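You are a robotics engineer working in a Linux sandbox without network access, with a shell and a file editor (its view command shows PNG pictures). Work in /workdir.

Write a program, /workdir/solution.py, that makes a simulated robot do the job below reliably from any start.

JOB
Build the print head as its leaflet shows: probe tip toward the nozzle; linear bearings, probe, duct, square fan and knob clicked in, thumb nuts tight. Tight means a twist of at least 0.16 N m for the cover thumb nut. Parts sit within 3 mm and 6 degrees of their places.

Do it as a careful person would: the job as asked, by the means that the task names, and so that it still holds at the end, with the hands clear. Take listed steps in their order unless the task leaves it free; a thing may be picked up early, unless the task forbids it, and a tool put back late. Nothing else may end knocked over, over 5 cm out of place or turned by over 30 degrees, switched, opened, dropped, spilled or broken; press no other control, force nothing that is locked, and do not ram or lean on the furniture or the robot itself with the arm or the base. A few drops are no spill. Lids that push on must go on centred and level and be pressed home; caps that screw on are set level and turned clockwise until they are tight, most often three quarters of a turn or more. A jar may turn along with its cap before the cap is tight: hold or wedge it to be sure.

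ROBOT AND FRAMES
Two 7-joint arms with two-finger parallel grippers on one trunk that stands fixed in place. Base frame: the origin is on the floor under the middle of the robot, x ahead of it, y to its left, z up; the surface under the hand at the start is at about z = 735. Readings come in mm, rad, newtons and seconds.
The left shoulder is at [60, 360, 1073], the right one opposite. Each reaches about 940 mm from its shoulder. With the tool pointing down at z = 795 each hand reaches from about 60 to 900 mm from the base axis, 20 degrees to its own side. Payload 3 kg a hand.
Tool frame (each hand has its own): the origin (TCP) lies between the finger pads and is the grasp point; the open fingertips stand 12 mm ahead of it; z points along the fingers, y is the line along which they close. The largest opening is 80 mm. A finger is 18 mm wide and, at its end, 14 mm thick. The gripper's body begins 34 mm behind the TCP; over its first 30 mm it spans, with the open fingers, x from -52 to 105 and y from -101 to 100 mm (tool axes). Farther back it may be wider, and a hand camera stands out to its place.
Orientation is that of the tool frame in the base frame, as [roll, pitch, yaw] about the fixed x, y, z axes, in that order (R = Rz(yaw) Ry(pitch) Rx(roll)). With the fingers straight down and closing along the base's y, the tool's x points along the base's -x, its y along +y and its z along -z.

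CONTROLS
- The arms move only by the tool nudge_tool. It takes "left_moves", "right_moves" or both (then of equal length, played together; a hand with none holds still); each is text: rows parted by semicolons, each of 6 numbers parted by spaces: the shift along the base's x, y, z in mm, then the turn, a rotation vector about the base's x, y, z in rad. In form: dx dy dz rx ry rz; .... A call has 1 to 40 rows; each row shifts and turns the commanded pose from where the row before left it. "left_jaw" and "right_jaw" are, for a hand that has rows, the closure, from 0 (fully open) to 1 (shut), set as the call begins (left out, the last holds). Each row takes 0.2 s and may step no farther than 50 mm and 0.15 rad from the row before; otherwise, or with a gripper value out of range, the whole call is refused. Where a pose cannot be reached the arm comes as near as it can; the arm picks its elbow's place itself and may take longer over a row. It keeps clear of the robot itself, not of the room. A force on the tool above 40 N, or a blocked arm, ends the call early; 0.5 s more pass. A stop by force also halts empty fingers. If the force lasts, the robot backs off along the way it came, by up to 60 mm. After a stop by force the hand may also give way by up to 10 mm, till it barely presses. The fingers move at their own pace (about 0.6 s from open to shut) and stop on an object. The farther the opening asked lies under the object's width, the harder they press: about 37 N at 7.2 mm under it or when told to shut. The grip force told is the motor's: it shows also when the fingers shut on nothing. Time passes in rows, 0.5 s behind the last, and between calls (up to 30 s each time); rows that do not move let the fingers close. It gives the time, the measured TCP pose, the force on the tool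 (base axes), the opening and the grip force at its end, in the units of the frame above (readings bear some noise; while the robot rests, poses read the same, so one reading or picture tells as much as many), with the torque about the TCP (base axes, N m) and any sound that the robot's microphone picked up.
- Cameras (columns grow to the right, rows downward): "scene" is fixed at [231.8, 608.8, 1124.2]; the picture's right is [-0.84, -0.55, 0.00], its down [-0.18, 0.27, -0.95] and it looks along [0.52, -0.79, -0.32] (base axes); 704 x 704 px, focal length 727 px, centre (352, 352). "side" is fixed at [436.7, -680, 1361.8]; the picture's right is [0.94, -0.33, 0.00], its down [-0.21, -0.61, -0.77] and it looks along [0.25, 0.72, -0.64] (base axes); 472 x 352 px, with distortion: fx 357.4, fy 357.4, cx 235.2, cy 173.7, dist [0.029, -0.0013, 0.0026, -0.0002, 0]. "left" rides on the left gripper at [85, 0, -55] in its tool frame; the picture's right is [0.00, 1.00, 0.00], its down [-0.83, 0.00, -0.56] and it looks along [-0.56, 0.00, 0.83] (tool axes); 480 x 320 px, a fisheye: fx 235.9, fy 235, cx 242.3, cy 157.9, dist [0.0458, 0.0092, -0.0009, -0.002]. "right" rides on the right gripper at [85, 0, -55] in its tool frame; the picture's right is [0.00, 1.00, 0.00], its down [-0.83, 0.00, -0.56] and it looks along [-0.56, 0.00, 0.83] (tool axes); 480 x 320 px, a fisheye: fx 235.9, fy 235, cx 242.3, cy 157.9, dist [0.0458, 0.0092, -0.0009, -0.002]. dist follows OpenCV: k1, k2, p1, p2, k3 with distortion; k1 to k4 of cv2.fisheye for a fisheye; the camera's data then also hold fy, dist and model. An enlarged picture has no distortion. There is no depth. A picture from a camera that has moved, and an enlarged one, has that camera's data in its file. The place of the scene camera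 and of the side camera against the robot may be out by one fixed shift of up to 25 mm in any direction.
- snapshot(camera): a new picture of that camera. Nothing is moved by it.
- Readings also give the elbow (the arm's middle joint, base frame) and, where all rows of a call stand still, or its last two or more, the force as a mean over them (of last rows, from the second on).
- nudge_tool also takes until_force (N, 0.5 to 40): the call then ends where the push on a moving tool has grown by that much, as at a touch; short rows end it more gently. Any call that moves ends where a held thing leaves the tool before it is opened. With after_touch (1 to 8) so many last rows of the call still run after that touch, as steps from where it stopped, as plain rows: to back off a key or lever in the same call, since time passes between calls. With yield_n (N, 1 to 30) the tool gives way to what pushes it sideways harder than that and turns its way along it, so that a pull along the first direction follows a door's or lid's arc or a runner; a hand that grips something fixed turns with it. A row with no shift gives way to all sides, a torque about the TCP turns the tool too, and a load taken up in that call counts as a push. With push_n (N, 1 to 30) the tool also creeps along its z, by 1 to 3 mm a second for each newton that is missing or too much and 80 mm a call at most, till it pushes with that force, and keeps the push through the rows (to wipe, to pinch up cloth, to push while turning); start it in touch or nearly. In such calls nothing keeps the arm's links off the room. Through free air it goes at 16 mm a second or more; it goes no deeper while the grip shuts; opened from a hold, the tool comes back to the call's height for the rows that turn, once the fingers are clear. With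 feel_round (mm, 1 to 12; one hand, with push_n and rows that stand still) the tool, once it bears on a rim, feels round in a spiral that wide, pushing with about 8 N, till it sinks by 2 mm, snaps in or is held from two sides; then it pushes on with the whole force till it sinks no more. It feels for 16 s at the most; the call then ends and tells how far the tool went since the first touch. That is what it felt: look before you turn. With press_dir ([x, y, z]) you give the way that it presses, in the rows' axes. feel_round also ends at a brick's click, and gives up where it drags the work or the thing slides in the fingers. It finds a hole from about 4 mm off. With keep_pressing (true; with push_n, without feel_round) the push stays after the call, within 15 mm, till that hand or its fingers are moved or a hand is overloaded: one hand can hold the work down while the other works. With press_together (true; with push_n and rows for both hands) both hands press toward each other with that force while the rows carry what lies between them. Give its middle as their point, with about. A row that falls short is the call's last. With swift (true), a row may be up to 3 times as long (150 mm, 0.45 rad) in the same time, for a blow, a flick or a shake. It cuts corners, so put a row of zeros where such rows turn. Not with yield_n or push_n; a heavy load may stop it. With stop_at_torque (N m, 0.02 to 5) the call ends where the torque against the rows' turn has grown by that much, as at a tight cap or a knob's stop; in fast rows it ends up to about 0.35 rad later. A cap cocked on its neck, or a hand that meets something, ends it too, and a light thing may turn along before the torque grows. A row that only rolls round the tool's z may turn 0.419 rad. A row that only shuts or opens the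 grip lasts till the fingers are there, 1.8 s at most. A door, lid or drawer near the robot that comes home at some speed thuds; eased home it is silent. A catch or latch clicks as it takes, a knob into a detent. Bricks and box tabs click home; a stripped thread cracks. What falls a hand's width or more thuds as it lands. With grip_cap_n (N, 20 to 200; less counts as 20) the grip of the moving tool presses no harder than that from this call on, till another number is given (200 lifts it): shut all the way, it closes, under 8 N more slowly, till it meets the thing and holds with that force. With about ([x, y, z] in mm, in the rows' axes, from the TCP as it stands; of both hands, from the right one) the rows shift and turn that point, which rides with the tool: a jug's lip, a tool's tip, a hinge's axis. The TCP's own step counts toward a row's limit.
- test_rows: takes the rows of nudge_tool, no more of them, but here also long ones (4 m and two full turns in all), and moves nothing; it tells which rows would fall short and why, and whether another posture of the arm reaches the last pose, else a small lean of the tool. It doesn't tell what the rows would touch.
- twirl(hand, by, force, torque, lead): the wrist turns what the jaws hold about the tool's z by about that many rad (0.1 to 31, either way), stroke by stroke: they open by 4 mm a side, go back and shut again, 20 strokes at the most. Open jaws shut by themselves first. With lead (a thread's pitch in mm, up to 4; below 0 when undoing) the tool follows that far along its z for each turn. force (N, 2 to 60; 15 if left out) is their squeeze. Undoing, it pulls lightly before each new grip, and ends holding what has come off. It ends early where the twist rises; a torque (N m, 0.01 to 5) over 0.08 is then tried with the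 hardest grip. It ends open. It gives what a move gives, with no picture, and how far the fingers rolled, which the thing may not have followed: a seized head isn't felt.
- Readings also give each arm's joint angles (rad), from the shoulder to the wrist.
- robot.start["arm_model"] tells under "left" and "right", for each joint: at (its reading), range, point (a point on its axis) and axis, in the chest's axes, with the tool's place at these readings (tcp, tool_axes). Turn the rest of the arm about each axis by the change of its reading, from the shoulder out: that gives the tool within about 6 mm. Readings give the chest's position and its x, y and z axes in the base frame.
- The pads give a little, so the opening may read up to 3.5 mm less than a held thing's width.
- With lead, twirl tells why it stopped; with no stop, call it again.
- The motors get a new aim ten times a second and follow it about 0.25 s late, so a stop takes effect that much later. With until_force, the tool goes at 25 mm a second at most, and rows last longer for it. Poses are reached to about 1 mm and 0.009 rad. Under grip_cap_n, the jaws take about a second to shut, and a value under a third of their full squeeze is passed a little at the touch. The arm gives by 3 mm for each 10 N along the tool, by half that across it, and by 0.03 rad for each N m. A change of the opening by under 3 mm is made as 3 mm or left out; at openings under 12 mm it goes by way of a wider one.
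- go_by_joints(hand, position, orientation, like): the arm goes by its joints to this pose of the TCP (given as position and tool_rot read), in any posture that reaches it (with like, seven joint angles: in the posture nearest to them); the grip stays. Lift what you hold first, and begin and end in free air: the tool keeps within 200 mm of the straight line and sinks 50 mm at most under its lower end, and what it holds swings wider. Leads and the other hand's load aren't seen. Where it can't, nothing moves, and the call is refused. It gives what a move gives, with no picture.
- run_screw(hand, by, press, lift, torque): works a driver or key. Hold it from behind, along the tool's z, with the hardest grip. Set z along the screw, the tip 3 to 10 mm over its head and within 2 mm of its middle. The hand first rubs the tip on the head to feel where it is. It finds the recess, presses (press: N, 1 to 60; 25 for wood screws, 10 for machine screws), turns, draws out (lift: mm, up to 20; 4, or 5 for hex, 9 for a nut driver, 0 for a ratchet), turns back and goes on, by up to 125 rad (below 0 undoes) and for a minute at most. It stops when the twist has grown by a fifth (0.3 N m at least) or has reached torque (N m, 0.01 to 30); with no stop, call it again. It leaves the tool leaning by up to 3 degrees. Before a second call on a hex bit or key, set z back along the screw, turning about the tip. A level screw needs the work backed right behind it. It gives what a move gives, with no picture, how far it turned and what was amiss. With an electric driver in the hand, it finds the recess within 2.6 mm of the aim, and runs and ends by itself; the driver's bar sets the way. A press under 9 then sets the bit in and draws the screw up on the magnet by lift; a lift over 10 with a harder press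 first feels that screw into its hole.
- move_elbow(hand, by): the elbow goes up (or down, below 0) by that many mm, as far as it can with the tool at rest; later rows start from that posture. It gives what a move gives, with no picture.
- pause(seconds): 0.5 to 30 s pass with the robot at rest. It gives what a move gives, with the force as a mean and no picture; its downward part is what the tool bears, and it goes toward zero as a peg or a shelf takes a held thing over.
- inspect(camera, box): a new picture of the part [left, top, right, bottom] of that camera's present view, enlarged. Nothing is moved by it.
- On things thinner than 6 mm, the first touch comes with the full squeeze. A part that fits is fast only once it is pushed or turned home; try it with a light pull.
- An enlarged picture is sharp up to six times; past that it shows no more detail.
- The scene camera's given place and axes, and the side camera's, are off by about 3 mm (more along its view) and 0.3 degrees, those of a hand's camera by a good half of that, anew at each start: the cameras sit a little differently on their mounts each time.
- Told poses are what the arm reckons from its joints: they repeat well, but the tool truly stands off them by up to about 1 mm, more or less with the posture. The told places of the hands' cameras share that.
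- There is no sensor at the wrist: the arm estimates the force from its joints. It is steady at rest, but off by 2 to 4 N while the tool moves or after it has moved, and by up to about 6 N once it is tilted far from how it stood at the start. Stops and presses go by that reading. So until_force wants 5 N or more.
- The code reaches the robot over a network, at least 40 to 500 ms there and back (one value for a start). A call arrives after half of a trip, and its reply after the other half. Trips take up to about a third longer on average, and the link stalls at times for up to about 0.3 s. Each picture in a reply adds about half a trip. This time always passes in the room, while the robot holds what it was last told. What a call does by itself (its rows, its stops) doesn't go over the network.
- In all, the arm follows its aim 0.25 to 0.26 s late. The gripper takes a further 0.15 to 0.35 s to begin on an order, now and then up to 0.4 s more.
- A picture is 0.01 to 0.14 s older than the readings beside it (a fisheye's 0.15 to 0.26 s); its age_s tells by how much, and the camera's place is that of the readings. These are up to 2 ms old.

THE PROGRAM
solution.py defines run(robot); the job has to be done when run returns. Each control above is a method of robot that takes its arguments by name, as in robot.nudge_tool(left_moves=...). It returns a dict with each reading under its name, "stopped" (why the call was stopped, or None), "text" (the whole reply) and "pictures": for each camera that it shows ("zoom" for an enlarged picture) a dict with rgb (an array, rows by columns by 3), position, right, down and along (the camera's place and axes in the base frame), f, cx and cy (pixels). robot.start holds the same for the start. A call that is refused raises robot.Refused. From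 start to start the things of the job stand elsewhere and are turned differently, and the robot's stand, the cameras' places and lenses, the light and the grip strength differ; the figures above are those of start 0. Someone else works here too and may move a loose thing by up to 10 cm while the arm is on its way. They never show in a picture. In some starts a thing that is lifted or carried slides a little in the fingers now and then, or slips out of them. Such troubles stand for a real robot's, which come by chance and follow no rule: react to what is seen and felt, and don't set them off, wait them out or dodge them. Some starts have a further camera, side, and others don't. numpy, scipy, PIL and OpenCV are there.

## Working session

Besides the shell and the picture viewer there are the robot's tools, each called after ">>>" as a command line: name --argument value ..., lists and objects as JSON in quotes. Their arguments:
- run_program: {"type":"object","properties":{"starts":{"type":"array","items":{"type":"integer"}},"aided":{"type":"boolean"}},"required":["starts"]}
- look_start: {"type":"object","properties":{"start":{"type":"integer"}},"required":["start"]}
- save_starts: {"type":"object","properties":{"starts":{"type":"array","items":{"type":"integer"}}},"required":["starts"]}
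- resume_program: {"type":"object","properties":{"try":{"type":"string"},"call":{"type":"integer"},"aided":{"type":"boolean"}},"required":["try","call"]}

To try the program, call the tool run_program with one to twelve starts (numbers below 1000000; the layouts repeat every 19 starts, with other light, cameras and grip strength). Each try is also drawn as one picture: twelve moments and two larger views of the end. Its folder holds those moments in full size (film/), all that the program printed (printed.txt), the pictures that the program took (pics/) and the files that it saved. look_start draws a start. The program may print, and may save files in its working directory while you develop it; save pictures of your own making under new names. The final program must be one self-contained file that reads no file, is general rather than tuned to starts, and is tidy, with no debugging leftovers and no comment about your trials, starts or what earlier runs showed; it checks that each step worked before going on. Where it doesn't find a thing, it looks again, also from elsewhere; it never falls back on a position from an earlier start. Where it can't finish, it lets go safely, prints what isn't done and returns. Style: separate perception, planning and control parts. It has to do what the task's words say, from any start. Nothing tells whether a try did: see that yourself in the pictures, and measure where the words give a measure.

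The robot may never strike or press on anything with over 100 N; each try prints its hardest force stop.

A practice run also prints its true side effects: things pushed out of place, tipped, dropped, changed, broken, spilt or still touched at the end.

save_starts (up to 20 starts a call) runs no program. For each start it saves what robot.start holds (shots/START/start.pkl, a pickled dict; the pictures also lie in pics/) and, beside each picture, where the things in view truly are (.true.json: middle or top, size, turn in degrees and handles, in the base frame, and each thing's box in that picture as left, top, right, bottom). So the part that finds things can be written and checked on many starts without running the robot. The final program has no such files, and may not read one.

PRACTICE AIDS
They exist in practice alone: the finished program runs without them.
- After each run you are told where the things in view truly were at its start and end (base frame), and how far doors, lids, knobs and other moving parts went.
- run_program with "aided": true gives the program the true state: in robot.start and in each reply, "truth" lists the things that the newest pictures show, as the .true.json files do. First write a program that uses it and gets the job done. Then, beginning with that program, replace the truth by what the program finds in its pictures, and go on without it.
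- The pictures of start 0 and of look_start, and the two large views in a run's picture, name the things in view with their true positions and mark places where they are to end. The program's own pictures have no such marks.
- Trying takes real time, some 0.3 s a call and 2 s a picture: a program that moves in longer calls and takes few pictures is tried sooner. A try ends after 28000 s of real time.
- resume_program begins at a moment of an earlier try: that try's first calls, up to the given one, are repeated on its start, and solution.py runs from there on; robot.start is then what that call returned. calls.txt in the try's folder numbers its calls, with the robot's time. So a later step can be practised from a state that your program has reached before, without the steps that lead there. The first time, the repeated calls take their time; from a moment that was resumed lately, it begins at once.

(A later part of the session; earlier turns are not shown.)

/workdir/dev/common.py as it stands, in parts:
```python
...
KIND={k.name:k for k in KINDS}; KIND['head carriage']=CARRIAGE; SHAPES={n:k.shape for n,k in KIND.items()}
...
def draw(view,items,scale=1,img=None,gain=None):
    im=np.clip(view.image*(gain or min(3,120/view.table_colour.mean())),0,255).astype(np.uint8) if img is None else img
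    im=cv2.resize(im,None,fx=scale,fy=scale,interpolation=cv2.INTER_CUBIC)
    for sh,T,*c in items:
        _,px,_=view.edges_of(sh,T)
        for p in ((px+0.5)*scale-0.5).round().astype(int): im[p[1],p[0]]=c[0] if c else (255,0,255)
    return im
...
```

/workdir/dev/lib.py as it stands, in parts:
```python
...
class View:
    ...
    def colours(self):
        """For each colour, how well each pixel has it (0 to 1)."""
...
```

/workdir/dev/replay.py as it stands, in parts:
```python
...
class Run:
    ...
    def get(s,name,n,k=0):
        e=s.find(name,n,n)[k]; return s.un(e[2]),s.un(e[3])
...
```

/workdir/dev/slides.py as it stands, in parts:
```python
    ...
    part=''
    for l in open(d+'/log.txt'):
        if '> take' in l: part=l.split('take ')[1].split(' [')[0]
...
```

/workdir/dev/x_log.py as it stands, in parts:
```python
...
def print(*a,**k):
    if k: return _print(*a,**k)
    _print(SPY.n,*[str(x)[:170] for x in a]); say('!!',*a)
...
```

```bash
cd /workdir && cat src/42_plan.py
```

```text
@lru_cache(maxsize=None)
def outer_points(shape):
    """Points all over a shape's top and sides, for collision checks."""
    points = np.r_[shape.corners, shape.edge_points, shape.face_points[shape.face_normals[:, 2] > -0.5]]
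    points = points[np.argsort(-points[:, 2], kind='stable')]
    return points[np.unique(np.round(points / (2, 2, 5)), axis=0, return_index=True)[1]]


def hand_clearance(tool, opening, points, enough=20.0):
    """How far the hand stays from the points, and its camera from the table, up to `enough`."""
    local = apply(inverse(tool), points)
    gaps = [enough, apply(tool, HAND_CAMERA.corners)[:, 2].min() - TABLE_Z]
    for shape in (hand_shape(round(opening)), HAND_CAMERA):
        near = local[np.all((local > shape.low - enough) & (local < shape.high + enough), axis=1)]
        if len(near):
            gaps.append(shape.clearance(near).min())
    return min(gaps)


@dataclass(frozen=True)
class Hold:
    """A grip, with the side that the camera is on and the hand's lean."""
    grip: Grip
    flipped: bool
    lean: float

    @cached_property
    def tool(self):
        """The tool's pose in the part's frame."""
        dip = max(12 * np.cos(self.lean) + 6 * abs(np.sin(self.lean)), 9 * np.cos(self.lean) + 9 * abs(np.sin(self.lean)))
        heading = self.grip.closing - np.pi / 2 + np.pi * self.flipped
        return tool_pose((self.grip.x, self.grip.y, self.grip.tips + dip), heading, self.lean)


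FULL_OPENING = 80.0
LEANS = (0.0, 0.15, -0.15, 0.3, -0.3, 0.45, -0.45)
TAKE_PLAYS = (14.0, 6.0)    # how much wider than a part the fingers open to take it
PUT_PLAY = 4.0              # and to let it go


def holds_of(kind):
    flips = (False,) if kind.turns != 1 and all(grip.x == grip.y == 0 for grip in kind.grips) else (False, True)
    return [Hold(grip, flipped, lean) for grip in kind.grips for flipped in flips for lean in LEANS]


@dataclass
class Stance:
    """One way to have a hold at one place."""
    twin: np.ndarray    # which of the part's like poses it is for
    play: float
    cost: float


@dataclass
class Carry:
    """How one arm takes a part from one place to another."""
    side: str
    hold: Hold
    take: Stance
    put: Stance
    cost: float


@dataclass
class Rescue:
    """How one arm takes a part that lies awkwardly, and how it holds it to lay it down as upright as it can."""
    side: str
    take: np.ndarray
    opening: float
    held: np.ndarray
    put: np.ndarray
    cost: float


def lowest_of_hand(tool):
    return apply(tool, np.r_[hand_shape(40).corners, HAND_CAMERA.corners])[:, 2].min()


def righting(kind, held):
    """The tool pose that lays a held part down most nearly upright, round the origin, and its cost.

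    An overturned part takes two goes, of which the first has to get it onto its side.
    """
    options = []
    for lean in np.arange(-0.6, 1.6, 0.05):
        tool = tool_pose((0, 0, 0), 0.0, lean)
        corners = apply(tool @ held, kind.shape.corners)
        tool = shifted(tool, -np.append(corners.mean(0)[:2], corners[:, 2].min()))
        drop, tilt = max(0.0, 1 - lowest_of_hand(tool)), kind.tilt(tool @ held)
        falls_back = ramp(tilt, 0.4, 0.8) + 2 * ramp(tilt, 1.5, 1.85)
        options.append((2 * (tilt + falls_back) + 0.3 * abs(lean) + (drop / 8) ** 2, shifted(tool, drop * UP)))
    return min(options, key=lambda option: option[0])[::-1]


def round_about(points, place, radius):
    return points[np.linalg.norm((points - place)[:, :2], axis=1) < radius]


class Planner:
    """Chooses arms, holds, ways and free places."""

    def __init__(self, reaches, bench):
        self.reaches, self.bench = reaches, bench
        self.failed = []    # the arm and hold of each carry that went wrong in this step
        self.rescued = []   # the tool poses with which a rescue has been tried
        self.missed = []    # the arm and tool pose of each move that fell short

    def pose_cost(self, side, tool, opening, obstacles, clutter, room):
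        """How awkward a tool pose is; infinite if it is impossible. `room` is the clearance wished for."""
        reach = self.reaches[side]
        margin = min(reach.margin(tool), reach.margin(shifted(tool, 60 * UP)))
        clearance = hand_clearance(tool, opening, obstacles, room) if margin > 4 and not reach.bends_back(tool) else 0
        if clearance <= 0:
            return np.inf
        crowding = 1 - max(-8, hand_clearance(tool, opening, clutter, 16)) / 16
        misses = sum(1 + (angle_between(tool, T) < 0.5) for arm, T in self.missed if arm == side and gap_between(tool, T) < 160)
        return 2 * (1 - clearance / room) ** 2 + np.exp(-margin / 15) + 2.5 * crowding ** 2 + misses

    def stances(self, kind, T, obstacles, plays, room, among=None):
        """For each arm and hold, the best way to hold a part that is at T."""
        near = [round_about(points, T[:3, 3], 200) for points in (obstacles, self.bench.clutter)]
        best = {}
        for side, hold in itertools.product(self.reaches, holds_of(kind)) if among is None else among:
            for extra, play in enumerate(plays):
                costs = [self.pose_cost(side, T @ twin @ hold.tool, hold.grip.width + play, *near, room) for twin in kind.twins]
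                if min(costs) < np.inf:
                    best[side, hold] = Stance(kind.twins[np.argmin(costs)], play, min(costs) + extra)
                    break
        return best

    def best_carry(self, takes, puts):
        carries = [Carry(side, hold, takes[side, hold], put, hold.grip.cost + 3 * abs(hold.lean) + takes[side, hold].cost
                         + put.cost + 0.3 * self.failed.count((side, hold)) ** 2)
                   for (side, hold), put in puts.items() if (side, hold) in takes]
        return min(carries, key=lambda carry: carry.cost, default=None)

    def takes(self, part, T=None, among=None):
        return self.stances(part.kind, part.pose if T is None else T, self.bench.obstacles(but=part), TAKE_PLAYS, 12.0, among)

    def puts(self, part, seat):
        target = shifted(self.bench.carriage @ seat.pose, seat.slide * UP)
        return self.stances(part.kind, target, self.bench.obstacles(but=part), (PUT_PLAY,), 2.0)

    def carry_to_seat(self, part, seat):
        puts = self.puts(part, seat)
        return self.best_carry(self.takes(part, among=puts), puts)

    def hold_in_seat(self, side, seat):
        """The best hold that one arm has on a part in its seat."""
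        puts = {key: put for key, put in self.puts(Sighting(seat.kind, seat.pose), seat).items() if key[0] == side}
        return self.best_carry(puts, puts).hold if puts else None

    def carry_to_table(self, part, target):
        takes = self.takes(part)
        return self.best_carry(takes, self.takes(part, target, takes))

    def free_places(self, part, wish, keep_off=np.zeros((0, 3)), count=3):
        """A few places on the table with room for a part. wish(place) is what else speaks against a place."""
        low, high = self.bench.ground.min(0), self.bench.ground.max(0)
        places = np.stack(np.meshgrid(np.arange(low[0], high[0], 15), np.arange(low[1], high[1], 15)), -1).reshape(-1, 2)
        places = places[Delaunay(self.bench.ground).find_simplex(places) >= 0]
        things = np.r_[self.bench.obstacles(but=part), self.bench.clutter, keep_off]
        room = cKDTree(things[:, :2]).query(places)[0] - part.kind.shape.radius
        places, room = lay(places[room > 8], TABLE_Z), room[room > 8]
        chosen = []
        for k in np.argsort([wish(place) - min(gap, 45) / 15 for place, gap in zip(places, room)]):
            if len(chosen) < count and all(np.linalg.norm(places[k] - other) > 60 for other in chosen):
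                chosen.append(places[k])
        return chosen

    def stretch(self, place):
        """How much the arms have to stretch for a place on the table, from 0 up."""
        margins = [reach.margin(tool_pose(place + 30 * UP, reach.bearing(place))) for reach in self.reaches.values()]
        return sum(max(0.0, 1 - margin / 65) ** 2 for margin in margins)

    def relay(self, part, takes, seat=None, keep_off=np.zeros((0, 3))):
        """The cost, pose and carry for laying a part on a free place, from which it can go on to its seat."""
        puts = seat and self.puts(part, seat)
        options = []
        for place in self.free_places(part, lambda place: 2 * self.stretch(place) + np.linalg.norm(place - part.middle) / 400, keep_off):
            for yaw in part.kind.yaws(np.pi / 4):
                target = level_pose(*place, yaw) @ level_pose(*-part.kind.shape.middle[:2])
                stances = self.takes(part, target)
                legs = [self.best_carry(takes, stances)] + ([self.best_carry(stances, puts)] if seat else [])
                if all(legs):
                    options.append((sum(leg.cost for leg in legs), target, legs[0]))
        return min(options, key=lambda option: option[0], default=(np.inf, None, None))

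    def rescues(self, part, grip, heading, obstacles, clutter):
        """The ways to take a part by one grip, with fingers that close level at a heading and so squeeze it into line."""
        closing = tool_pose((0, 0, 0), heading)[:3, 1]
        poses = [part.pose @ twin for twin in part.kind.twins]
        axes = [(T @ level_pose(yaw=grip.closing))[:3, 0] for T in poses]
        fits = np.abs(np.dot(axes, closing))
        for k in np.flatnonzero(fits > max(0.8, fits.max() - 1e-6))[:2 if grip.x else 1]:
            skew = np.cross(axes[k], closing) * np.sign(axes[k] @ closing)
            centre = apply(poses[k], (grip.x, grip.y, grip.tips + 4))
            for lean, bite in itertools.product((0.0, -0.2, 0.3, -0.45, 0.55, 0.8), (7, 3, 0)):
                tool = tool_pose(centre, heading, lean) @ pose((0, 0, bite - 12))
                if lowest_of_hand(tool) < TABLE_Z:
                    continue
                openings = [min(grip.width + 18 * np.linalg.norm(skew) + play, FULL_OPENING) for play in TAKE_PLAYS]
                takes = [min((self.pose_cost(side, tool, opening, obstacles, clutter, 4.0), opening, side) for opening in openings)
                         for side in self.reaches]
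                if min(takes)[0] < np.inf:
                    held = inverse(tool) @ turned_about(centre, skew) @ poses[k]
                    put, extra = righting(part.kind, held)
                    extra += 6 * skew @ skew + 0.5 * abs(lean) + (7 - bite) ** 2 / 30
                    extra += sum(gap_between(tool, T) < 8 and angle_between(tool, T) < 0.4 for T in self.rescued)
                    yield from (Rescue(side, tool, opening, held, put, cost + extra) for cost, opening, side in takes if cost < np.inf)

    def rescue(self, part):
        """The best way to take a part that lies awkwardly and to lay it on a free place."""
        others = self.bench.obstacles(but=part)
        own = apply(part.pose, np.r_[part.kind.shape.corners, part.kind.shape.face_points])
        near = [round_about(points, part.middle, 200) for points in (np.r_[others, own], self.bench.clutter)]
        ways = [way for grip in part.kind.grips for heading in np.arange(24) * np.pi / 12 for way in self.rescues(part, grip, heading, *near)]
        places = self.free_places(part, lambda place: 2 * self.stretch(place) + np.linalg.norm(place - part.middle) / 400, count=5)
        options = []
        for side in self.reaches:
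            for way in sorted((way for way in ways if way.side == side), key=lambda way: way.cost)[:1]:
                for (rank, place), heading in itertools.product(enumerate(places), np.arange(16) * np.pi / 8):
                    put = level_pose(*place, heading) @ way.put
                    cost = self.pose_cost(side, shifted(put, 3 * UP), way.opening, others, self.bench.clutter, 12.0)
                    options.append(replace(way, put=put, cost=way.cost + cost + 0.3 * rank))
        return min((way for way in options if way.cost < np.inf), key=lambda way: way.cost, default=None)

    def overlook(self, side, mount, tool, target):
        """Where to look down on a target from, clear of what stands round it."""
        return max(self.reaches[side].overlooks(mount, tool, target), key=lambda T: hand_clearance(T, FULL_OPENING, self.bench.clutter))

    def handy_pose(self):
        """A pose for the carriage that both arms reach well, with few parts in the way."""
        now = self.bench.carriage
        table, clutter = Delaunay(self.bench.ground), cKDTree(np.r_[self.bench.clutter, np.zeros((1, 3))][:, :2])
        options = []
        for shift in shift_grid(160, 10):
            place = (now[:3, 3] + shift) * (1, 1, 0) + TABLE_Z * UP
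            cost = 25 * self.stretch(place) + np.linalg.norm(shift) / 100
            if cost < 5 and table.find_simplex(place[:2]) >= 0 and clutter.query(place[:2])[0] > 105:
                for turn in (-0.4, -0.2, 0.0, 0.2, 0.4):
                    T = level_pose(*place, yaw_of(now) + turn)
                    options.append((cost + abs(turn) + len(self.in_the_way(T)), T))
        return min(options, key=lambda option: option[0], default=(0, None))[1]

    def in_the_way(self, carriage):
        outline = Sighting(CARRIAGE, carriage)
        return [part for part in self.bench.parts() if outline.covers(apply(part.pose, part.kind.shape.corners), 22).any()]

    def way(self, side, start, goal, opening, load=None, but=None):
        """Goals that lead up, across and down, as low as the things on the table allow. `load` are points in the tool's frame."""
        obstacles = np.r_[self.bench.obstacles(but), self.bench.clutter]
        for height in np.r_[np.arange(min(start[2, 3], goal[2, 3]), TABLE_Z + 180, 12), TABLE_Z + 180]:
            goals = [shifted(T, max(0.0, height - T[2, 3]) * UP) for T in (start, goal)]
            if all(passes(T, obstacles, opening, load) for T in self.reaches[side].path(*goals, 20.0, 0.2)[:-1]):
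                break
        return goals + [goal]

    def lowest_free(self, tool_at, heights, opening):
        """The first of the heights at which the hand, at tool_at(height), is clear of the kit's things."""
        obstacles = self.bench.obstacles()
        return next((height for height in heights if hand_clearance(tool_at(height), opening, obstacles) > -0.3), heights[-1])

    def upright_at(self, side, point, heading, obstacles):
        """The best pose for shut fingers that point down at a point, and its cost."""
        poses = [tool_pose(point + 12 * UP, heading + turn, lean) for turn in np.arange(-3.1, 3.15, 0.1) for lean in LEANS[:3]]
        near = [round_about(points[points[:, 2] > point[2] + 1], point, 160) for points in (obstacles, self.bench.clutter)]
        costs = [self.pose_cost(side, T, 0, *near, 4.0) + 0.2 * abs(self.reaches[side].split(T)[0] - heading)
                 + 5 * (np.pi - tilt_of(T)) for T in poses]
        return poses[np.argmin(costs)], min(costs)

    def stroke(self, side, point, opening):
        """The widest range of headings through which an upright tool can turn at a point: its high and low end."""
        reach = self.reaches[side]
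        headings = reach.bearing(point) + reach.roll_middle + np.arange(-2.6, 2.61, 0.1)
        clutter = round_about(self.bench.clutter, point, 150)
        for room in (8, 0, -100):
            poses = [tool_pose(point, heading) for heading in headings]
            free = [reach.margin(T) > 4 and hand_clearance(T, opening, clutter) > room for T in poses]
            runs = [[heading for heading, _ in run] for ok, run in itertools.groupby(zip(headings, free), lambda pair: pair[1]) if ok]
            widest = max(runs, key=len, default=[0.0])
            if len(widest) > 15:
                break
        return widest[-1], widest[0]


def passes(tool, obstacles, opening, load):
    if load is not None:
        points = apply(tool, load)
        if np.all((obstacles > points.min(0) - 12) & (obstacles < points.max(0) + 12), axis=1).any():
            return False
    return hand_clearance(tool, opening, obstacles[obstacles[:, 2] > tool[2, 3] - 60], 14.0) >= 14
```

```bash
cd /workdir && cat src/50_arm.py; cat dev/x_log.py dev/replay.py; cd dev; python3 cl.py 028_start12 23 45 200
```

```text
# =====================================================================================
# Control
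# =====================================================================================


class Trouble(Exception):
    """A step did not go as it should."""


class CarriageLost(Trouble):
    """The carriage is not where it was."""


class FellShort(Trouble):
    """An arm does not get to a pose."""

    def __init__(self, side, goal):
        super().__init__(f'the {side} hand fell short')
        self.side, self.goal = side, goal


def as_rows(start, poses):
    steps = [np.r_[(B - A)[:3, 3], turn_between(A, B)] for A, B in zip([start] + poses, poses)]
    return '; '.join(' '.join(f'{value:.5f}' for value in step) for step in steps)


class Arm:
    """One arm with its gripper and camera.

    `tool` is the measured pose and `aim` the commanded one, round which the measured pose scatters.
    """

    def __init__(self, robot, side):
        self.robot, self.side = robot, side
        start = robot.start
        self.reach = Reach(pose(start['chest position'], np.array(start['chest axes']).T), start['arm_model'][side])
        self.sounds = []
        self.read(start)
        self.lens = View(start['pictures'][side])
        self.mount = inverse(self.tool) @ self.lens.told
        self.mount_error = np.eye(4)
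        self.usual_table = None
        outward = np.sign(self.reach.shoulder[1])
        self.rest = tool_pose(self.reach.shoulder + (290, 210 * outward, -30), 0.3 * outward)

    def read(self, reply):
        turn = Rotation.from_euler('xyz', reply[f'{self.side}_tool_rot']).as_matrix()
        self.aim = self.tool = pose(reply[f'{self.side}_position'], turn)
        self.twist = reply[f'{self.side}_moment'][2]
        self.opening = reply[f'{self.side}_grip_width']
        self.squeeze = reply[f'{self.side}_gripper_force']
        self.joints = reply[f'{self.side}_joint angles']
        self.stopped = reply.get('stopped')
        if reply.get('heard'):
            self.sounds.append(reply['heard'])

    @property
    def is_holding(self):
        return self.opening > 2 and self.squeeze > 8

    @property
    def is_wound_up(self):
        return self.joints[1] < 0 and abs(self.joints[2]) > 1.1

    def is_at(self, goal):
        return gap_between(self.tool, goal) < 2.5 and angle_between(self.tool, goal) < 0.03

    def nudge(self, poses, opening=None, **options):
        """Sends the tool through the poses. Tells whether it was stopped on the way."""
        if opening is not None:
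            options[f'{self.side}_jaw'] = float(np.clip(1 - opening / FULL_OPENING, 0, 1))
        options[f'{self.side}_moves'] = as_rows(self.aim, poses)
        self.read(self.robot.nudge_tool(**options))
        if not self.stopped:
            self.aim = poses[-1]
        return bool(self.stopped)

    def go(self, *goals, step=45.0, opening=None):
        """Moves through free air by way of the goals."""
        legs = [(A, B) for A, B in zip([self.aim, *goals], goals) if not np.allclose(A, B)]
        poses = [T for A, B in legs for T in self.reach.path(A, B, step)] or [goals[-1]]
        for first in range(0, len(poses), 40):
            leg = poses[first:first + 40]
            self.nudge(leg, opening)
            for lagging in (True, False, True):
                if not self.stopped and not self.is_at(leg[-1]) and gap_between(self.tool, leg[-1]) < 20:
                    self.aim = self.aim if lagging else self.tool
                    self.nudge(self.reach.path(self.aim, leg[-1], step))
            if self.stopped or not self.is_at(leg[-1]):
                self.aim = self.tool
                raise Trouble(f'the {self.side} hand {self.stopped}') if self.stopped else FellShort(self.side, goals[-1])
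            self.trim(0.1)

    def trim(self, share):
        """Makes the next moves make up for a share of the present miss."""
        self.aim = blend(self.aim, self.tool, share)

    def settle(self, goal, within=0.3, tries=3):
        """Comes down on the goal, and again till the tool is centred on it."""
        for _ in range(tries):
            self.go(shifted(goal, 7 * UP), goal, step=4.0)
            miss = (self.tool - goal)[:3, 3]
            self.trim(0.6)
            if np.hypot(miss[0], miss[1]) < within and angle_between(self.tool, goal) < 0.007:
                break

    def lower(self, goal, force, step=1.5):
        """Goes down to the goal unless the push grows by `force` first. Tells whether it touched."""
        over = shifted(goal, max(0.0, self.aim[2, 3] - goal[2, 3] - 0.5) * UP)
        step = max(step, gap_between(over, goal) / 36)
        touched = self.nudge([over] + self.reach.path(over, goal, step), until_force=force)
        level = shifted(goal, (self.tool - goal)[2, 3] * UP)
        if touched and self.is_at(level):
            self.aim = level
        elif not touched and not self.is_at(goal):
            self.nudge([level])
        return touched

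    def rise(self, by, step=15.0):
        self.go(shifted(self.aim, max(by, 0.0) * UP), step=step)

    def open(self, opening):
        self.nudge([self.aim], opening)

    def release(self, opening):
        """Lets go, and opens farther while the fingers have hold of something wider."""
        self.nudge([shifted(self.aim, UP)], opening)
        while self.is_holding and self.opening > opening and opening < FULL_OPENING:
            opening += 5
            self.open(opening)

    def roll(self, point, heading, opening=None):
        """Brings the upright tool to a point and turns it to a heading."""
        headings = np.linspace(self.heading, heading, int(abs(heading - self.heading) / 0.35) + 2)[1:]
        if self.nudge([tool_pose(point, h) for h in headings], opening) and gap_between(self.tool, pose(point)) > 10:
            raise Trouble(f'the {self.side} hand {self.stopped}')

    @property
    def heading(self):
        return self.reach.split(self.aim)[0]

    def unwind(self):
        """Brings the elbow back up if it has swung aside. With the upper arm leaning the wrong way, that would wind the shoulder up."""
        if abs(self.joints[2]) > 0.5 and self.joints[1] * self.reach.upper_arm_lean(self.tool) > 0.03:
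            self.read(self.robot.move_elbow(hand=self.side, by=300))

    def go_home(self):
        """Goes by the joints to the posture that the arm had at the start."""
        place, turn, joints = (list(self.robot.start[f'{self.side}_{name}']) for name in ('position', 'tool_rot', 'joint angles'))
        try:
            self.read(self.robot.go_by_joints(hand=self.side, position=place, orientation=turn, like=joints))
        except self.robot.Refused:
            self.read(self.robot.go_by_joints(hand=self.side, position=place, orientation=turn))

    def view(self, picture, blockers=()):
        blockers = [(hand_shape(round(self.opening)), self.tool), *blockers]
        return View(picture, self.mount_error, blockers, self.tool @ self.mount, self.usual_table)

    def snapshot(self):
        return self.view(self.robot.snapshot(camera=self.side)['pictures'][self.side])

    def look(self, point, radius, blockers=()):
        """An enlarged picture of what lies within `radius` of a point."""
        local = apply(inverse(self.tool @ self.mount), point)
        size = self.lens.size
        half = min(max(radius * self.lens.focal[0] / np.linalg.norm(local), size[0] / 12), size[1] / 2)
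        middle = np.clip(self.lens.to_pixels(local), half, size - half)
        box = [int(round(v)) for v in (*(middle - half), *(middle + half))]
        return self.view(self.robot.inspect(camera=self.side, box=box)['pictures']['zoom'], blockers)




import pickle,time,sys,traceback,io
np.set_printoptions(precision=1,suppress=True,linewidth=200)
LOG=[]; SPY=None; FLOG=open('log.txt','w')
NAMES={'bed probe':'probe','linear bearing':'bearing','air duct':'duct','round blower':'blower','extruder motor':'motor','extruder cover':'cover','cover thumb nut':'thumb nut','feed knob':'knob','head carriage':'carriage'}
KIND={k.name:k for k in KINDS+(CARRIAGE,)}
_print=print
def say(*a): _print(SPY.n,*a,file=FLOG,flush=True)
def print(*a,**k):
    if k: return _print(*a,**k)
    _print(SPY.n,*[str(x)[:170] for x in a]); say('!!',*a)
def true_pose(e):
    k=KIND[NAMES.get(e['name'],e['name'])]
    return k,level_pose(*e['centre'],np.radians(e['yaw']))@pose(-k.shape.middle)
class Spy:
    def __init__(s,r): s.r=r; s.start=r.start; s.Refused=r.Refused; s.n=0; s.f=open('calls2.txt','w')
    def __getattr__(s,name):
        def call(**k):
            try: o=getattr(s.r,name)(**k)
            finally: s.n+=1
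            for p in (o.get('pictures') or {}).values(): p['n']=s.n
            side='left' if 'left_moves' in k or k.get('hand')=='left' else 'right'
            if f'{side}_position' in o:
                kk={a[-7:]:(b.count(';')+1 if 'moves' in a else round(float(b),2) if isinstance(b,float) else b) for a,b in k.items()}
                extra=[l for l in o['text'].split('\n') if not l.startswith(('left_','right_','time_s','chest')) and 'joints allow' not in l]
                print(s.n,'t%.0f'%o['time_s'],name[:5],side[0],kk,o[side+'_position'],'F',o[side+'_force'],'Mz',o[side+'_moment'][2],'w',o[side+'_grip_width'],o[side+'_gripper_force'],'q',np.array(o[side+'_joint angles'])[[0,1,2,6]],'|',' '.join(extra).replace(': the force on the tool changed by as much as was asked; the commanded pose now lies on the row\'s line, as far along as the tool got','')[:400],file=s.f,flush=True)
            else: print(s.n,name,k.get('camera'),file=s.f,flush=True)
            return o
        return call
_vinit=View.__init__
def _init(self,picture,*a,**k):
    _vinit(self,picture,*a,**k); self.meta={q:v for q,v in picture.items() if q!='rgb'}
View.__init__=_init
def d6(A,B):
    D=inverse(A)@B; return '%s%s'%(D[:3,3],np.degrees(turn_between(np.eye(4),D)))
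def plain(x):
    if isinstance(x,View): return dict(view=x.meta,err=inverse(x.told)@x.camera,told=x.told,blockers=plain(x.blockers),usual=x.usual_table)
    if isinstance(x,Shape): return ('shape',next((q.name for q in KIND.values() if q.shape is x),None) or (len(x.solids)>20 and 'head') or int(round(2*abs(x.corners[:,1][x.corners[:,2]>11]).min())))
    if isinstance(x,Kind): return ('kind',x.name)
    if isinstance(x,Grip): return ('grip',vars(x))
    if isinstance(x,Seat): return ('seat',SEATS.index(x))
    if isinstance(x,Sighting): return ('sighting',x.kind.name,x.pose.copy(),x.score,x.views)
    if isinstance(x,Bench): return ('bench',x.carriage,plain(x.seated),plain(x.loose),x.clutter,x.ground)
    if isinstance(x,(list,tuple)): return [plain(y) for y in x]
    return x
DEPTH=[0]
def record(name,tell):
    f=globals()[name]
    def g(*a):
        if DEPTH[0]: return f(*a)
        args=plain(a); DEPTH[0]+=1
        try: r=f(*a); t=tell(r,*a)
        finally: DEPTH[0]-=1
        LOG.append((SPY.n,name,args,plain(r)))
        if t: say(name,t)
        return r
    globals()[name]=g
record('sightings',lambda r,v,k:None)
record('sight',lambda r,v,k,*a:'%s %.2f %s'%(k.name,r.score,r.middle))
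record('sight_carriage',lambda r,*a:'%.2f %s'%(r.score,r.pose[:3,3]))
record('calibrate',lambda r,*a:'%s %s'%(d6(np.eye(4),r[0]),r[1][:3,3]))
record('fit_lying',lambda r,vs,k,T,*a:'%s %.2f'%(d6(T,r),score(vs[-1],k.shape,r)))
record('fit_closely',lambda r,h,l,k,T:'%s %.2f %.2f'%(d6(T,r),score(h,k.shape,r),score(l,k.shape,r)))
record('strange_spots',lambda r,*a:str(r))
record('sight_fallen',lambda r,vs,k,sp:'%s %.2f %s tilt %.0f'%(k.name,r.score,r.middle,np.degrees(tilt_of(r.pose))))
record('fit_flat',lambda r,vs,sh,T,*a:'%s %.2f'%(d6(T,r),score(vs[-1],sh,r)))
record('fit_swivelled',lambda r,v,sh,T,*a:'%s %.2f'%(d6(T,r),score(v,sh,r)))
record('fit_held',lambda r,v,k,g,tool,held,*a:'%s %.2f'%(d6(np.eye(4),r[0]@inverse(held)),r[1]))
record('fit_seated',lambda r,vs,k,T,*a:'%s %.2f'%(d6(T,r.pose),r.score))
record('offset_along',lambda r,*a:'%.2f'%r)
record('clutter_in',lambda r,*a:len(r))
def trace(name,tell,after=None):
    f=getattr(Builder,name)
    def g(self,*a):
        if tell: say('>',name,tell(self,*a))
        r=f(self,*a)
        if after: say('<',name,after(self,r))
        return r
    setattr(Builder,name,g)
def _mount(b,seat):
    LOG.append((SPY.n,'mount',plain([seat,b.bench]),{s:(a.mount_error,a.usual_table,a.aim,a.mount) for s,a in b.arms.items()}))
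    pickle.dump(LOG,open('log.pkl','wb')); return '======== '+seat.kind.name
trace('mount',_mount)
trace('take',lambda b,p,c:'%s %s %.2f v%d %s g%d f%d lean %.2f play %d cost %.1f'%(p.kind.name,p.middle,p.score,p.views,c.side,p.kind.grips.index(c.hold.grip),c.hold.flipped,c.hold.lean,c.take.play,c.cost),lambda b,r:b.arm.opening)
trace('rescue',lambda b,p:p.kind.name,lambda b,r:'')
trace('lay_down',lambda b,T,s:T[:3,3]); trace('press',lambda b,s:'',lambda b,r:b.arm.sounds)
trace('turn_nut',None,lambda b,r:'%.2f %.2f push %.1f'%(b.turned,r,(b.arm.tool-b.arm.aim)[2,3])); trace('screw',lambda b,s:'',lambda b,r:r)
_resc=Planner.rescue
def _rs(self,part):
    LOG.append((SPY.n,'rescue',plain([part,self.bench]),None)); w=_resc(self,part); put=w and w.put
    if w: say('way',w.side,w.take[:3,3],'lean %.2f > %.2f open %.0f cost %.1f tilt after %.0f'%(np.arcsin(w.take[2,0]),np.arcsin(put[2,0]),w.opening,w.cost,np.degrees(part.kind.tilt(put@w.held))),put[:3,3])
    return w
Planner.rescue=_rs
_lower=Arm.lower
def _lw(self,goal,force,*a):
    r=_lower(self,goal,force,*a); say('lower',force,r,(self.tool-goal)[:3,3],self.sounds); return r
Arm.lower=_lw
_run=run
def run(robot):
    global SPY
    SPY=Spy(robot); t0=time.time()
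    try: _run(SPY)
    except Exception: traceback.print_exc(file=sys.stdout)
    pickle.dump(LOG,open('log.pkl','wb')); _print('real %.0f cpu %.0f'%(time.time()-t0,time.process_time()))
from common import *
import json
class Run:
    def __init__(s,name):
        s.dir=glob.glob('/workdir/runs/%s'%name)[0]; s.log=pickle.load(open(s.dir+'/log.pkl','rb')); s.cache={}
        s.start=int(s.dir.split('start')[1])
    def rgb(s,n):
        fs=sorted((f for f in glob.glob(s.dir+'/pics/*.png') if '/000_' not in f[len(s.dir):]),key=lambda f:int(os.path.basename(f).split('_')[0]))
        ns=[int(l.split()[0]) for l in open(s.dir+'/calls2.txt') if ' inspe' in l or ' snaps' in l]
        return cv2.imread(fs[ns.index(n)-len(ns)])[...,::-1]
    def un(s,x):
        if isinstance(x,dict) and 'view' in x:
            p=dict(x['view']); p['rgb']=s.rgb(p['n']); v=View(p,x['err'],s.un(x['blockers']),x['told'],x['usual']); v.n=p['n']; return v
        if isinstance(x,tuple) and len(x) and isinstance(x[0],str):
            t=x[0]
            if t=='shape': return KIND.get(x[1],CARRIAGE).shape if isinstance(x[1],str) else hand_shape(x[1])
            if t=='kind': return KIND.get(x[1])
            if t=='grip': return Grip(**x[1])
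            if t=='seat': return SEATS[x[1]]
            if t=='sighting': return Sighting(KIND.get(x[1]),*x[2:])
            if t=='bench': return Bench(x[1],s.un(x[2]),s.un(x[3]),*x[4:])
        if isinstance(x,list): return [s.un(y) for y in x]
        return x
    def find(s,name,lo=0,hi=10**9): return [e for e in s.log if e[1]==name and lo<=e[0]<=hi]
    def get(s,name,n,k=0):
        e=s.find(name,n,n)[k]; return s.un(e[2]),s.un(e[3])
    def reaches(s):
        st=pickle.load(open('/workdir/shots/%d/start.pkl'%(s.start%19),'rb'))
        return {side:Reach(pose(st['chest position'],np.array(st['chest axes']).T),st['arm_model'][side]) for side in ('left','right')}
def plan_map(bench,z=0.6):
    im=np.full((int(1000*z),int(1300*z),3),255,np.uint8)
    px=lambda p:np.c_[(650-p[:,1])*z,(1100-p[:,0])*z].round().astype(int)
    c=bench.clutter[np.argsort(bench.clutter[:,2])]
    for p,h in zip(px(c),c[:,2]-TABLE_Z):
        cv2.circle(im,tuple(map(int,p)),2,tuple(int(v) for v in cv2.applyColorMap(np.uint8([[min(255,max(h,0))]]),cv2.COLORMAP_JET)[0,0,::-1]),-1)
    for name,sh,T in [('',CARRIAGE.shape,bench.carriage)]+[(p.kind.name[:4]+'%d'%p.views,p.kind.shape,p.pose) for p in bench.loose]:
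        q=px(apply(T,sh.corners)); cv2.polylines(im,[cv2.convexHull(q.astype(np.int32))],True,(0,0,0),1); cv2.putText(im,name,tuple(map(int,q.max(0))),0,0.35,(0,0,0),1)
    return im
23 inspect right
24 t463 r {n1} [589.7 -87.4 990.7] F [0.4 0.2 1.7] Mz -0.05 w 79.4 0.1
25 t467 r {j:0.0 n13} [351.1 -570.1 1042.9] F [1.5 -0.7 -0.4] Mz -0.09 w 79.4 0.1
26 t472 l {j:0.24 n17} [548.0 -108.4 849.6] F [-1.7 -0.9 0.9] Mz 0.09 w 60.8 0.0
27 t478 l {l_force:8 n30} [548.1 -108.5 762.2] F [-0.2 -0.2 -0.5] Mz 0.15 w 60.8 0.1
28 t480 l {j:1.0 n1} [547.9 -108.7 762.1] F [-0.7 -0.3 0.2] Mz 0.1 w 45.2 29.3
29 t482 l {n9} [547.8 -108.6 786.7] F [-1.5 -0.1 -1.3] Mz 0.11 w 45.2 28.8
30 t487 l {n19} [442.3 -38.1 774.8] F [1.0 -0.5 -2.1] Mz 0.1 w 45.2 29.5
31 t490 l {l_force:7 n14} [442.5 -38.8 750.4] F [3.3 0.5 3.2] Mz 0.25 w 45.2 29.1
32 t492 l {j:0.12 n1} [441.7 -38.3 749.7] F [1.7 -1.9 -0.6] Mz 0.14 w 71.1 0.2
33 t494 l {n7} [442.1 -38.1 849.3] F [2.2 -0.7 -1.3] Mz 0.06 w 71.2 0.1
34 t496 l {n9} [441.6 -38.6 849.2] F [-0.8 -1.0 -1.1] Mz 0.12 w 71.2 0.0
35 t500 l {n12} [566.5 40.1 1021.0] F [-0.2 -1.3 -0.6] Mz -0.04 w 71.2 0.1
36 inspect left
37 t503 l {n7} [341.9 -46.6 967.8] F [-0.6 0.4 -1.2] Mz 0.03 w 71.2 0.1
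38 inspect left
39 t507 l {n16} [487.0 55.5 967.4] F [-1.2 -1.3 -1.0] Mz 0.09 w 71.2 0.0
40 inspect left
41 t510 l {n12} [478.6 -72.2 985.3] F [0.9 -0.6 -0.7] Mz -0.11 w 71.2 0.1
42 inspect left
43 t512 l {n7} [275.8 -8.4 956.7] F [0.8 -1.1 -0.8] Mz 0.0 w 71.2 0.1
44 inspect left
45 t516 l {n10} [389.5 -16.4 956.7] F [-0.3 0.0 -1.0] Mz 0.12 w 71.2 0.1
```

```bash
cd /workdir/dev && cat > t25.py <<'E'
from replay import *
r=Run(sys.argv[1])
(views,kind,known,place),res=r.get('strange_spots',int(sys.argv[2]))
print(place,res)
for sh,T in known: print([k for k in KIND if KIND[k].shape is sh],T[:3,3])
ims=[draw(v,[(sh,T,(255,0,0)) for sh,T in known]) for v in views]
ims+=[np.uint8(np.dstack([v.colours[kind.cue]*255]*3)) for v in views]
print([i.shape for i in ims])
ims=[cv2.resize(i,(480,480)) for i in ims]
cv2.imwrite('../pics/a.png',np.vstack([np.hstack(ims[:3]),np.hstack(ims[3:])])[...,::-1])
E
cat common.py; python3 t25.py 028_start12 42
```

```text
import os; os.environ['OMP_NUM_THREADS']='1'; os.environ['OPENBLAS_NUM_THREADS']='1'
import sys,glob,pickle,time
sys.path.insert(0,'/workdir/dev')
from lib import *
cv2.setNumThreads(1)
np.set_printoptions(precision=2,suppress=True,linewidth=200)
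def surveys():
    fs=glob.glob('/workdir/runs/00[789]_start*/survey.pkl')
    return dict(sorted((int(f.split('start')[1].split('/')[0])%19,f) for f in fs))
def load(n): return pickle.load(open(surveys()[n],'rb'))
NAMES={'bed probe':'probe','linear bearing':'bearing','air duct':'duct','round blower':'blower','extruder motor':'motor','extruder cover':'cover','cover thumb nut':'thumb nut','feed knob':'knob'}
KIND={k.name:k for k in KINDS}; KIND['head carriage']=CARRIAGE; SHAPES={n:k.shape for n,k in KIND.items()}
def true_pose(e):
    n=NAMES.get(e['name'],e['name']); sh=SHAPES[n]
    T=level_pose(*e['centre'],np.radians(e['yaw']))@pose(-sh.middle)
    return n,T
def draw(view,items,scale=1,img=None,gain=None):
    im=np.clip(view.image*(gain or min(3,120/view.table_colour.mean())),0,255).astype(np.uint8) if img is None else img
    im=cv2.resize(im,None,fx=scale,fy=scale,interpolation=cv2.INTER_CUBIC)
    for sh,T,*c in items:
        _,px,_=view.edges_of(sh,T)
        for p in ((px+0.5)*scale-0.5).round().astype(int): im[p[1],p[0]]=c[0] if c else (255,0,255)
    return im
def grid(ims,cols,out):
    h=max(i.shape[0] for i in ims); w=max(i.shape[1] for i in ims); rows=-(-len(ims)//cols)
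    G=np.zeros((rows*h,cols*w,3),np.uint8)
    for k,i in enumerate(ims): G[k//cols*h:k//cols*h+i.shape[0],k%cols*w:k%cols*w+i.shape[1]]=i
    cv2.imwrite(out,G[...,::-1])
def label(im,t,y=14):
    im=np.ascontiguousarray(im); cv2.putText(im,t,(3,y),0,0.45,(0,0,0),3); cv2.putText(im,t,(3,y),0,0.45,(255,255,0),1); return im
KIND['carriage']=CARRIAGE
def logged(run): return pickle.load(open(glob.glob('/workdir/runs/%s*/log.pkl'%run)[0],'rb'))
def mkview(d,err=None):
    v=View(d['pic'],d['err'] if err is None else err,[(KIND[n].shape if isinstance(n,str) else hand_shape(n),T) for n,T in d['blockers']],d.get('told')); return v
def d6(A,B):
    D=inverse(A)@B; return '%s %s'%(D[:3,3],np.degrees(turn_between(np.eye(4),D)).round(1))
def bold(view,items,z=2):
    im=draw(view,[],z)
    for i,(sh,T) in enumerate(items):
        for p in ((view.edges_of(sh,T)[1]+0.5)*z-0.5).round().astype(int): im[p[1]:p[1]+2,p[0]:p[0]+2]=[(255,0,255),(255,255,0)][min(i,1)]
    return im
def crop(v,sh,T,txt,rad=24,size=250):
    m=apply(T,sh.middle); c=v.project(m[None])[0]; h=rad*v.scale_at(m); z=size/(2*h)
    M=np.array([[z,0,size/2-z*c[0]],[0,z,size/2-z*c[1]]])
    im=cv2.warpAffine(draw(v,[]),M,(size,size),flags=cv2.INTER_CUBIC)
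    for p in (v.edges_of(sh,T)[1]@M[:,:2].T+M[:,2]).round().astype(int):
        if (p>=0).all() and (p<size).all(): im[p[1],p[0]]=(0,255,255)
    return label(im,txt)
[443.5  -36.29 750.  ] [array([326.5 , -96.29, 739.  ]), array([335.5 ,  38.71, 739.  ]), array([329.5 , -48.29, 739.  ]), array([ 332.5 , -102.29,  784.  ])]
['head carriage', 'carriage'] [606.67  14.77 735.  ]
['probe'] [572.01  66.69 748.9 ]
['bearing'] [670.63  51.12 740.9 ]
['bearing'] [669.07  -8.86 740.9 ]
['duct'] [540.14  -4.51 740.9 ]
['hot end'] [ 583.   -165.46  735.  ]
['motor'] [736.23 175.52 735.  ]
['extruder body'] [616.94 229.72 735.  ]
['idler wheel'] [406.06  37.73 735.  ]
['drive gear'] [480.87 195.65 735.  ]
['cover'] [453.26 267.48 735.  ]
['thumb nut'] [488.06  48.25 735.  ]
['thumb nut'] [468.5  135.63 735.  ]
['knob'] [560.89 112.97 735.  ]
['square fan'] [740.36 -45.46 735.  ]
[(480, 480, 3), (480, 480, 3), (480, 480, 3), (480, 480, 3), (480, 480, 3), (480, 480, 3)]
```

View /workdir/pics/a.png

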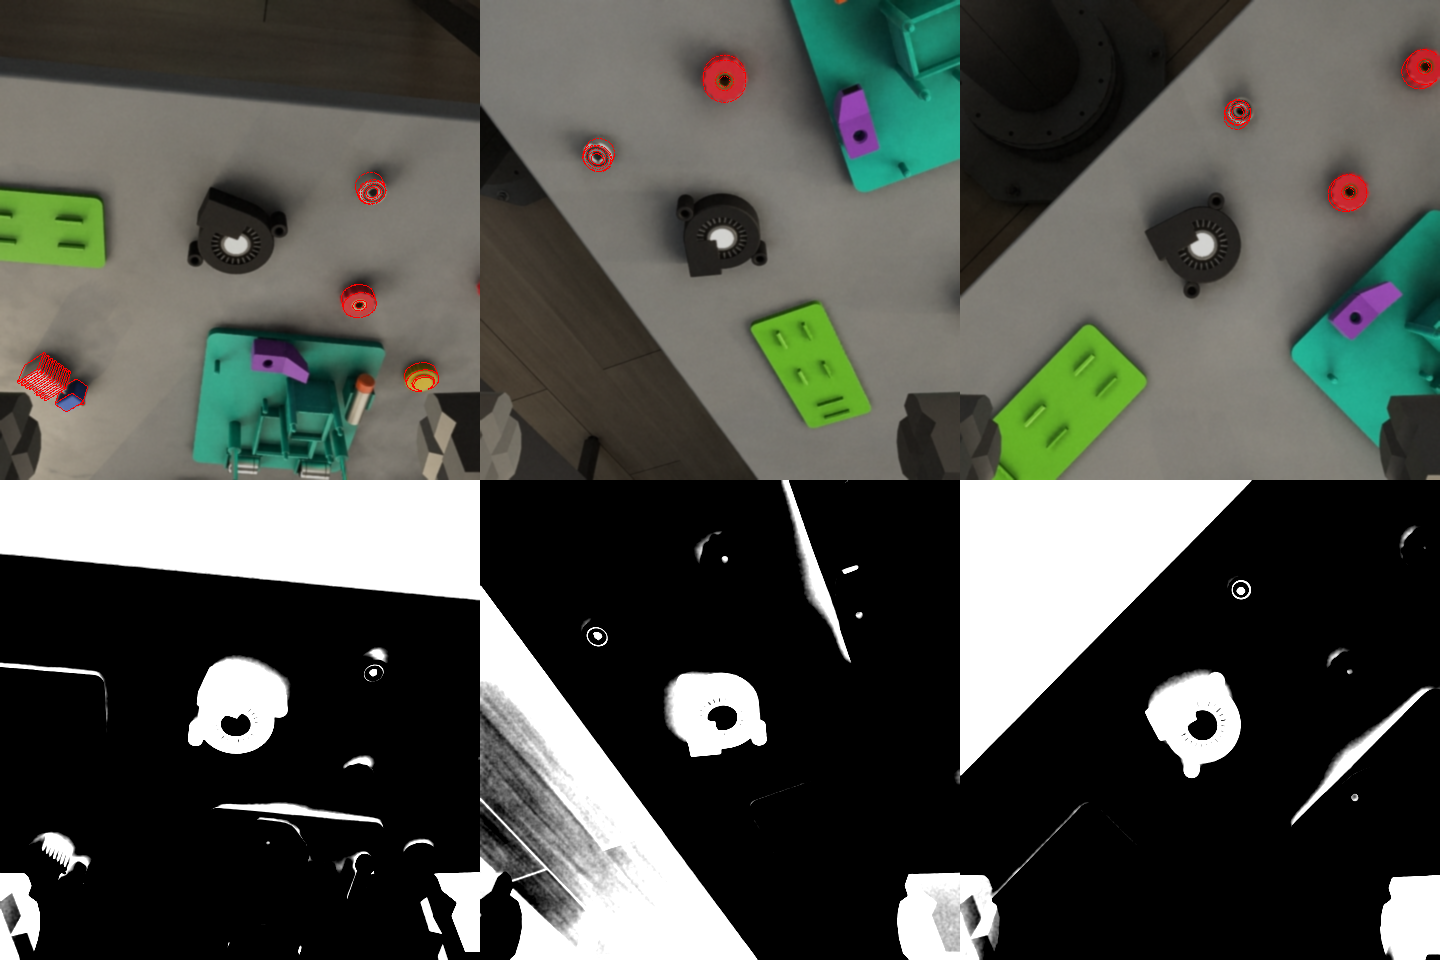

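```bash
cd /workdir && grep -H "sight_fallen\|strange_spots" runs/02[67]_*/log.txt | sed 's/runs\///; s/\/log.txt//; s/array//g' | cut -c1-170; grep sight_fallen runs/028_*/log.txt | awk '{print $4}' | sort -n | tail -8 | tr '\n' ' '
```

```text
026_start10:310 strange_spots [([639.9, -27.9, 745. ]), ([633.9, -30.9, 763. ]), ([729.9,  11.1, 796. ]), ([741.9, -15.9, 796. ])]
026_start10:316 sight_fallen idler wheel 0.96 [640.7 -26.3 739.8] tilt 4
026_start11:236 strange_spots [([627.1,  20.6, 754. ]), ([612.1,  17.6, 784. ]), ([657.1,  20.6, 739. ]), ([642.1,   2.6, 778. ])]
026_start11:242 sight_fallen duct 0.87 [625.6  20.9 753.7] tilt 1
026_start12:161 strange_spots [([499.4, -67.6, 742. ]), ([496.4, -61.6, 775. ]), ([511.4, -79.6, 799. ]), ([508.4, -91.6, 766. ])]
026_start12:167 sight_fallen duct 0.89 [496.9 -67.  744.3] tilt 89
026_start12:222 strange_spots [([ 545.4, -110.8,  745. ]), ([ 536.4, -122.8,  775. ]), ([542.4, -89.8, 772. ]), ([ 548.4, -131.8,  805. ])]
026_start2:415 strange_spots [([441.8, 150.5, 739. ]), ([435.8, 162.5, 799. ]), ([426.8, 105.5, 778. ]), ([450.8, 207.5, 760. ])]
026_start2:421 sight_fallen cover 0.79 [440.3 150.  739.3] tilt 1
026_start5:112 strange_spots [([ 564.2, -151.2,  745. ]), ([ 735.2, -103.2,  808. ]), ([684.2, -73.2, 748. ]), ([ 684.2, -211.2,  739. ])]
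026_start5:118 sight_fallen bearing 0.90 [ 562.9 -150.5  742.2] tilt 2
026_start6:215 strange_spots [([ 587.7, -181.8,  745. ]), ([ 584.7, -193.8,  784. ])]
026_start6:221 sight_fallen hot end 0.89 [ 573.2 -180.8  742.9] tilt 1
027_start12:199 strange_spots [([ 591.1, -199.9,  739. ]), ([ 582.1, -202.9,  784. ]), ([ 558.1, -172.9,  757. ]), ([ 606.1, -235.9,  763. ])]
027_start12:205 sight_fallen blower 0.71 [ 593.4 -204.7  742.3] tilt 177
027_start38:84 strange_spots [([626.5,  -5.5, 745. ]), ([620.5,   0.5, 769. ]), ([689.5, -65.5, 739. ]), ([608.5,  -5.5, 790. ])]
027_start38:90 sight_fallen bearing 0.90 [626.2  -3.7 743.4] tilt 2
027_start38:255 strange_spots [([ 710.6, -279.9,  739. ]), ([ 704.6, -285.9,  784. ]), ([ 683.6, -252.9,  808. ]), ([ 725.6, -318.9,  760. ])]
027_start38:261 sight_fallen blower 0.85 [ 717.6 -280.7  743.7] tilt 2
027_start38:321 strange_spots [([ 574.6, -285.2,  745. ]), ([ 568.6, -270.2,  781. ]), ([ 568.6, -315.2,  808. ])]
027_start38:328 sight_fallen hot end 0.88 [ 576.  -271.1  741.6] tilt 3
027_start39:250 strange_spots [([719.5, 121.2, 745. ]), ([698.5, 112.2, 778. ]), ([713.5, 145.2, 796. ])]
027_start39:256 sight_fallen hot end 0.95 [712.3 131.8 743.4] tilt 0
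027_start41:415 strange_spots [([410.9, -32.9, 742. ]), ([404.9, -26.9, 763. ]), ([398.9, -47.9, 754. ]), ([425.9, -35.9, 760. ])]
027_start41:421 sight_fallen thumb nut 0.86 [409.3 -33.5 741. ] tilt 1
027_start54:646 strange_spots [([598.7, 184.1, 739. ]), ([589.7, 187.1, 760. ]), ([478.7, 331.1, 808. ]), ([598.7, 205.1, 748. ])]
027_start54:652 sight_fallen knob 0.98 [596.9 184.3 737.9] tilt 175
027_start54:668 strange_spots [([462.6, 258.1, 742. ]), ([459.6, 258.1, 766. ]), ([405.6, 354.1, 805. ]), ([417.6, 360.1, 784. ])]
027_start54:677 sight_fallen knob 0.99 [463.5 258.5 739.6] tilt 173
027_start54:694 strange_spots [([384.6, 219.1, 739. ]), ([384.6, 222.1, 763. ]), ([324.6, 345.1, 808. ]), ([384.6, 363.1, 772. ])]
027_start54:701 sight_fallen knob 0.98 [385.4 219.1 739.1] tilt 180
027_start54:725 strange_spots [([369.6, 175.3, 742. ]), ([366.6, 175.3, 766. ]), ([327.6, 160.3, 808. ]), ([381.6, 190.3, 757. ])]
027_start54:732 sight_fallen knob 0.99 [369.1 175.3 739.6] tilt 174
027_start55:85 strange_spots [([526.1, 154.9, 745. ]), ([403.1, 127.9, 745. ]), ([496.1, 142.9, 790. ]), ([535.1, 154.9, 808. ])]
027_start55:91 sight_fallen probe 0.59 [523.6 173.2 742.7] tilt 7
027_start55:99 sight_fallen probe 0.18 [410.2 143.3 748. ] tilt 52
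027_start55:106 sight_fallen probe 0.26 [492.9 157.8 791. ] tilt 57
027_start55:115 sight_fallen probe 0.29 [533.9 164.4 830.5] tilt 77
027_start55:257 strange_spots [([708.8,  58.1, 745. ]), ([783.8,  49.1, 784. ]), ([702.8,  73.1, 781. ]), ([675.8,  43.1, 796. ])]
027_start55:263 sight_fallen hot end 0.88 [694.8  60.3 744.7] tilt 1
027_start56:534 strange_spots [([591.2, 153. , 739. ]), ([585.2, 159. , 760. ]), ([606.2, 165. , 751. ]), ([597.2, 168. , 778. ])]
027_start56:540 sight_fallen thumb nut 0.84 [591.7 155.2 741.9] tilt 178
027_start56:559 strange_spots [([475. , 154.8, 739. ]), ([472. , 157.8, 763. ]), ([487. , 169.8, 751. ]), ([460. , 142.8, 751. ])]
027_start56:565 sight_fallen thumb nut 0.85 [474.9 154.5 740.9] tilt 1
027_start56:589 strange_spots [([497.1, 145.1, 739. ]), ([497.1, 148.1, 763. ]), ([500.1, 166.1, 748. ]), ([494.1, 133.1, 781. ])]
027_start56:595 sight_fallen thumb nut 0.80 [496.5 147.  740.4] tilt 7
0.48 0.49 0.49 0.49 0.50 0.52 0.52 0.90 
```

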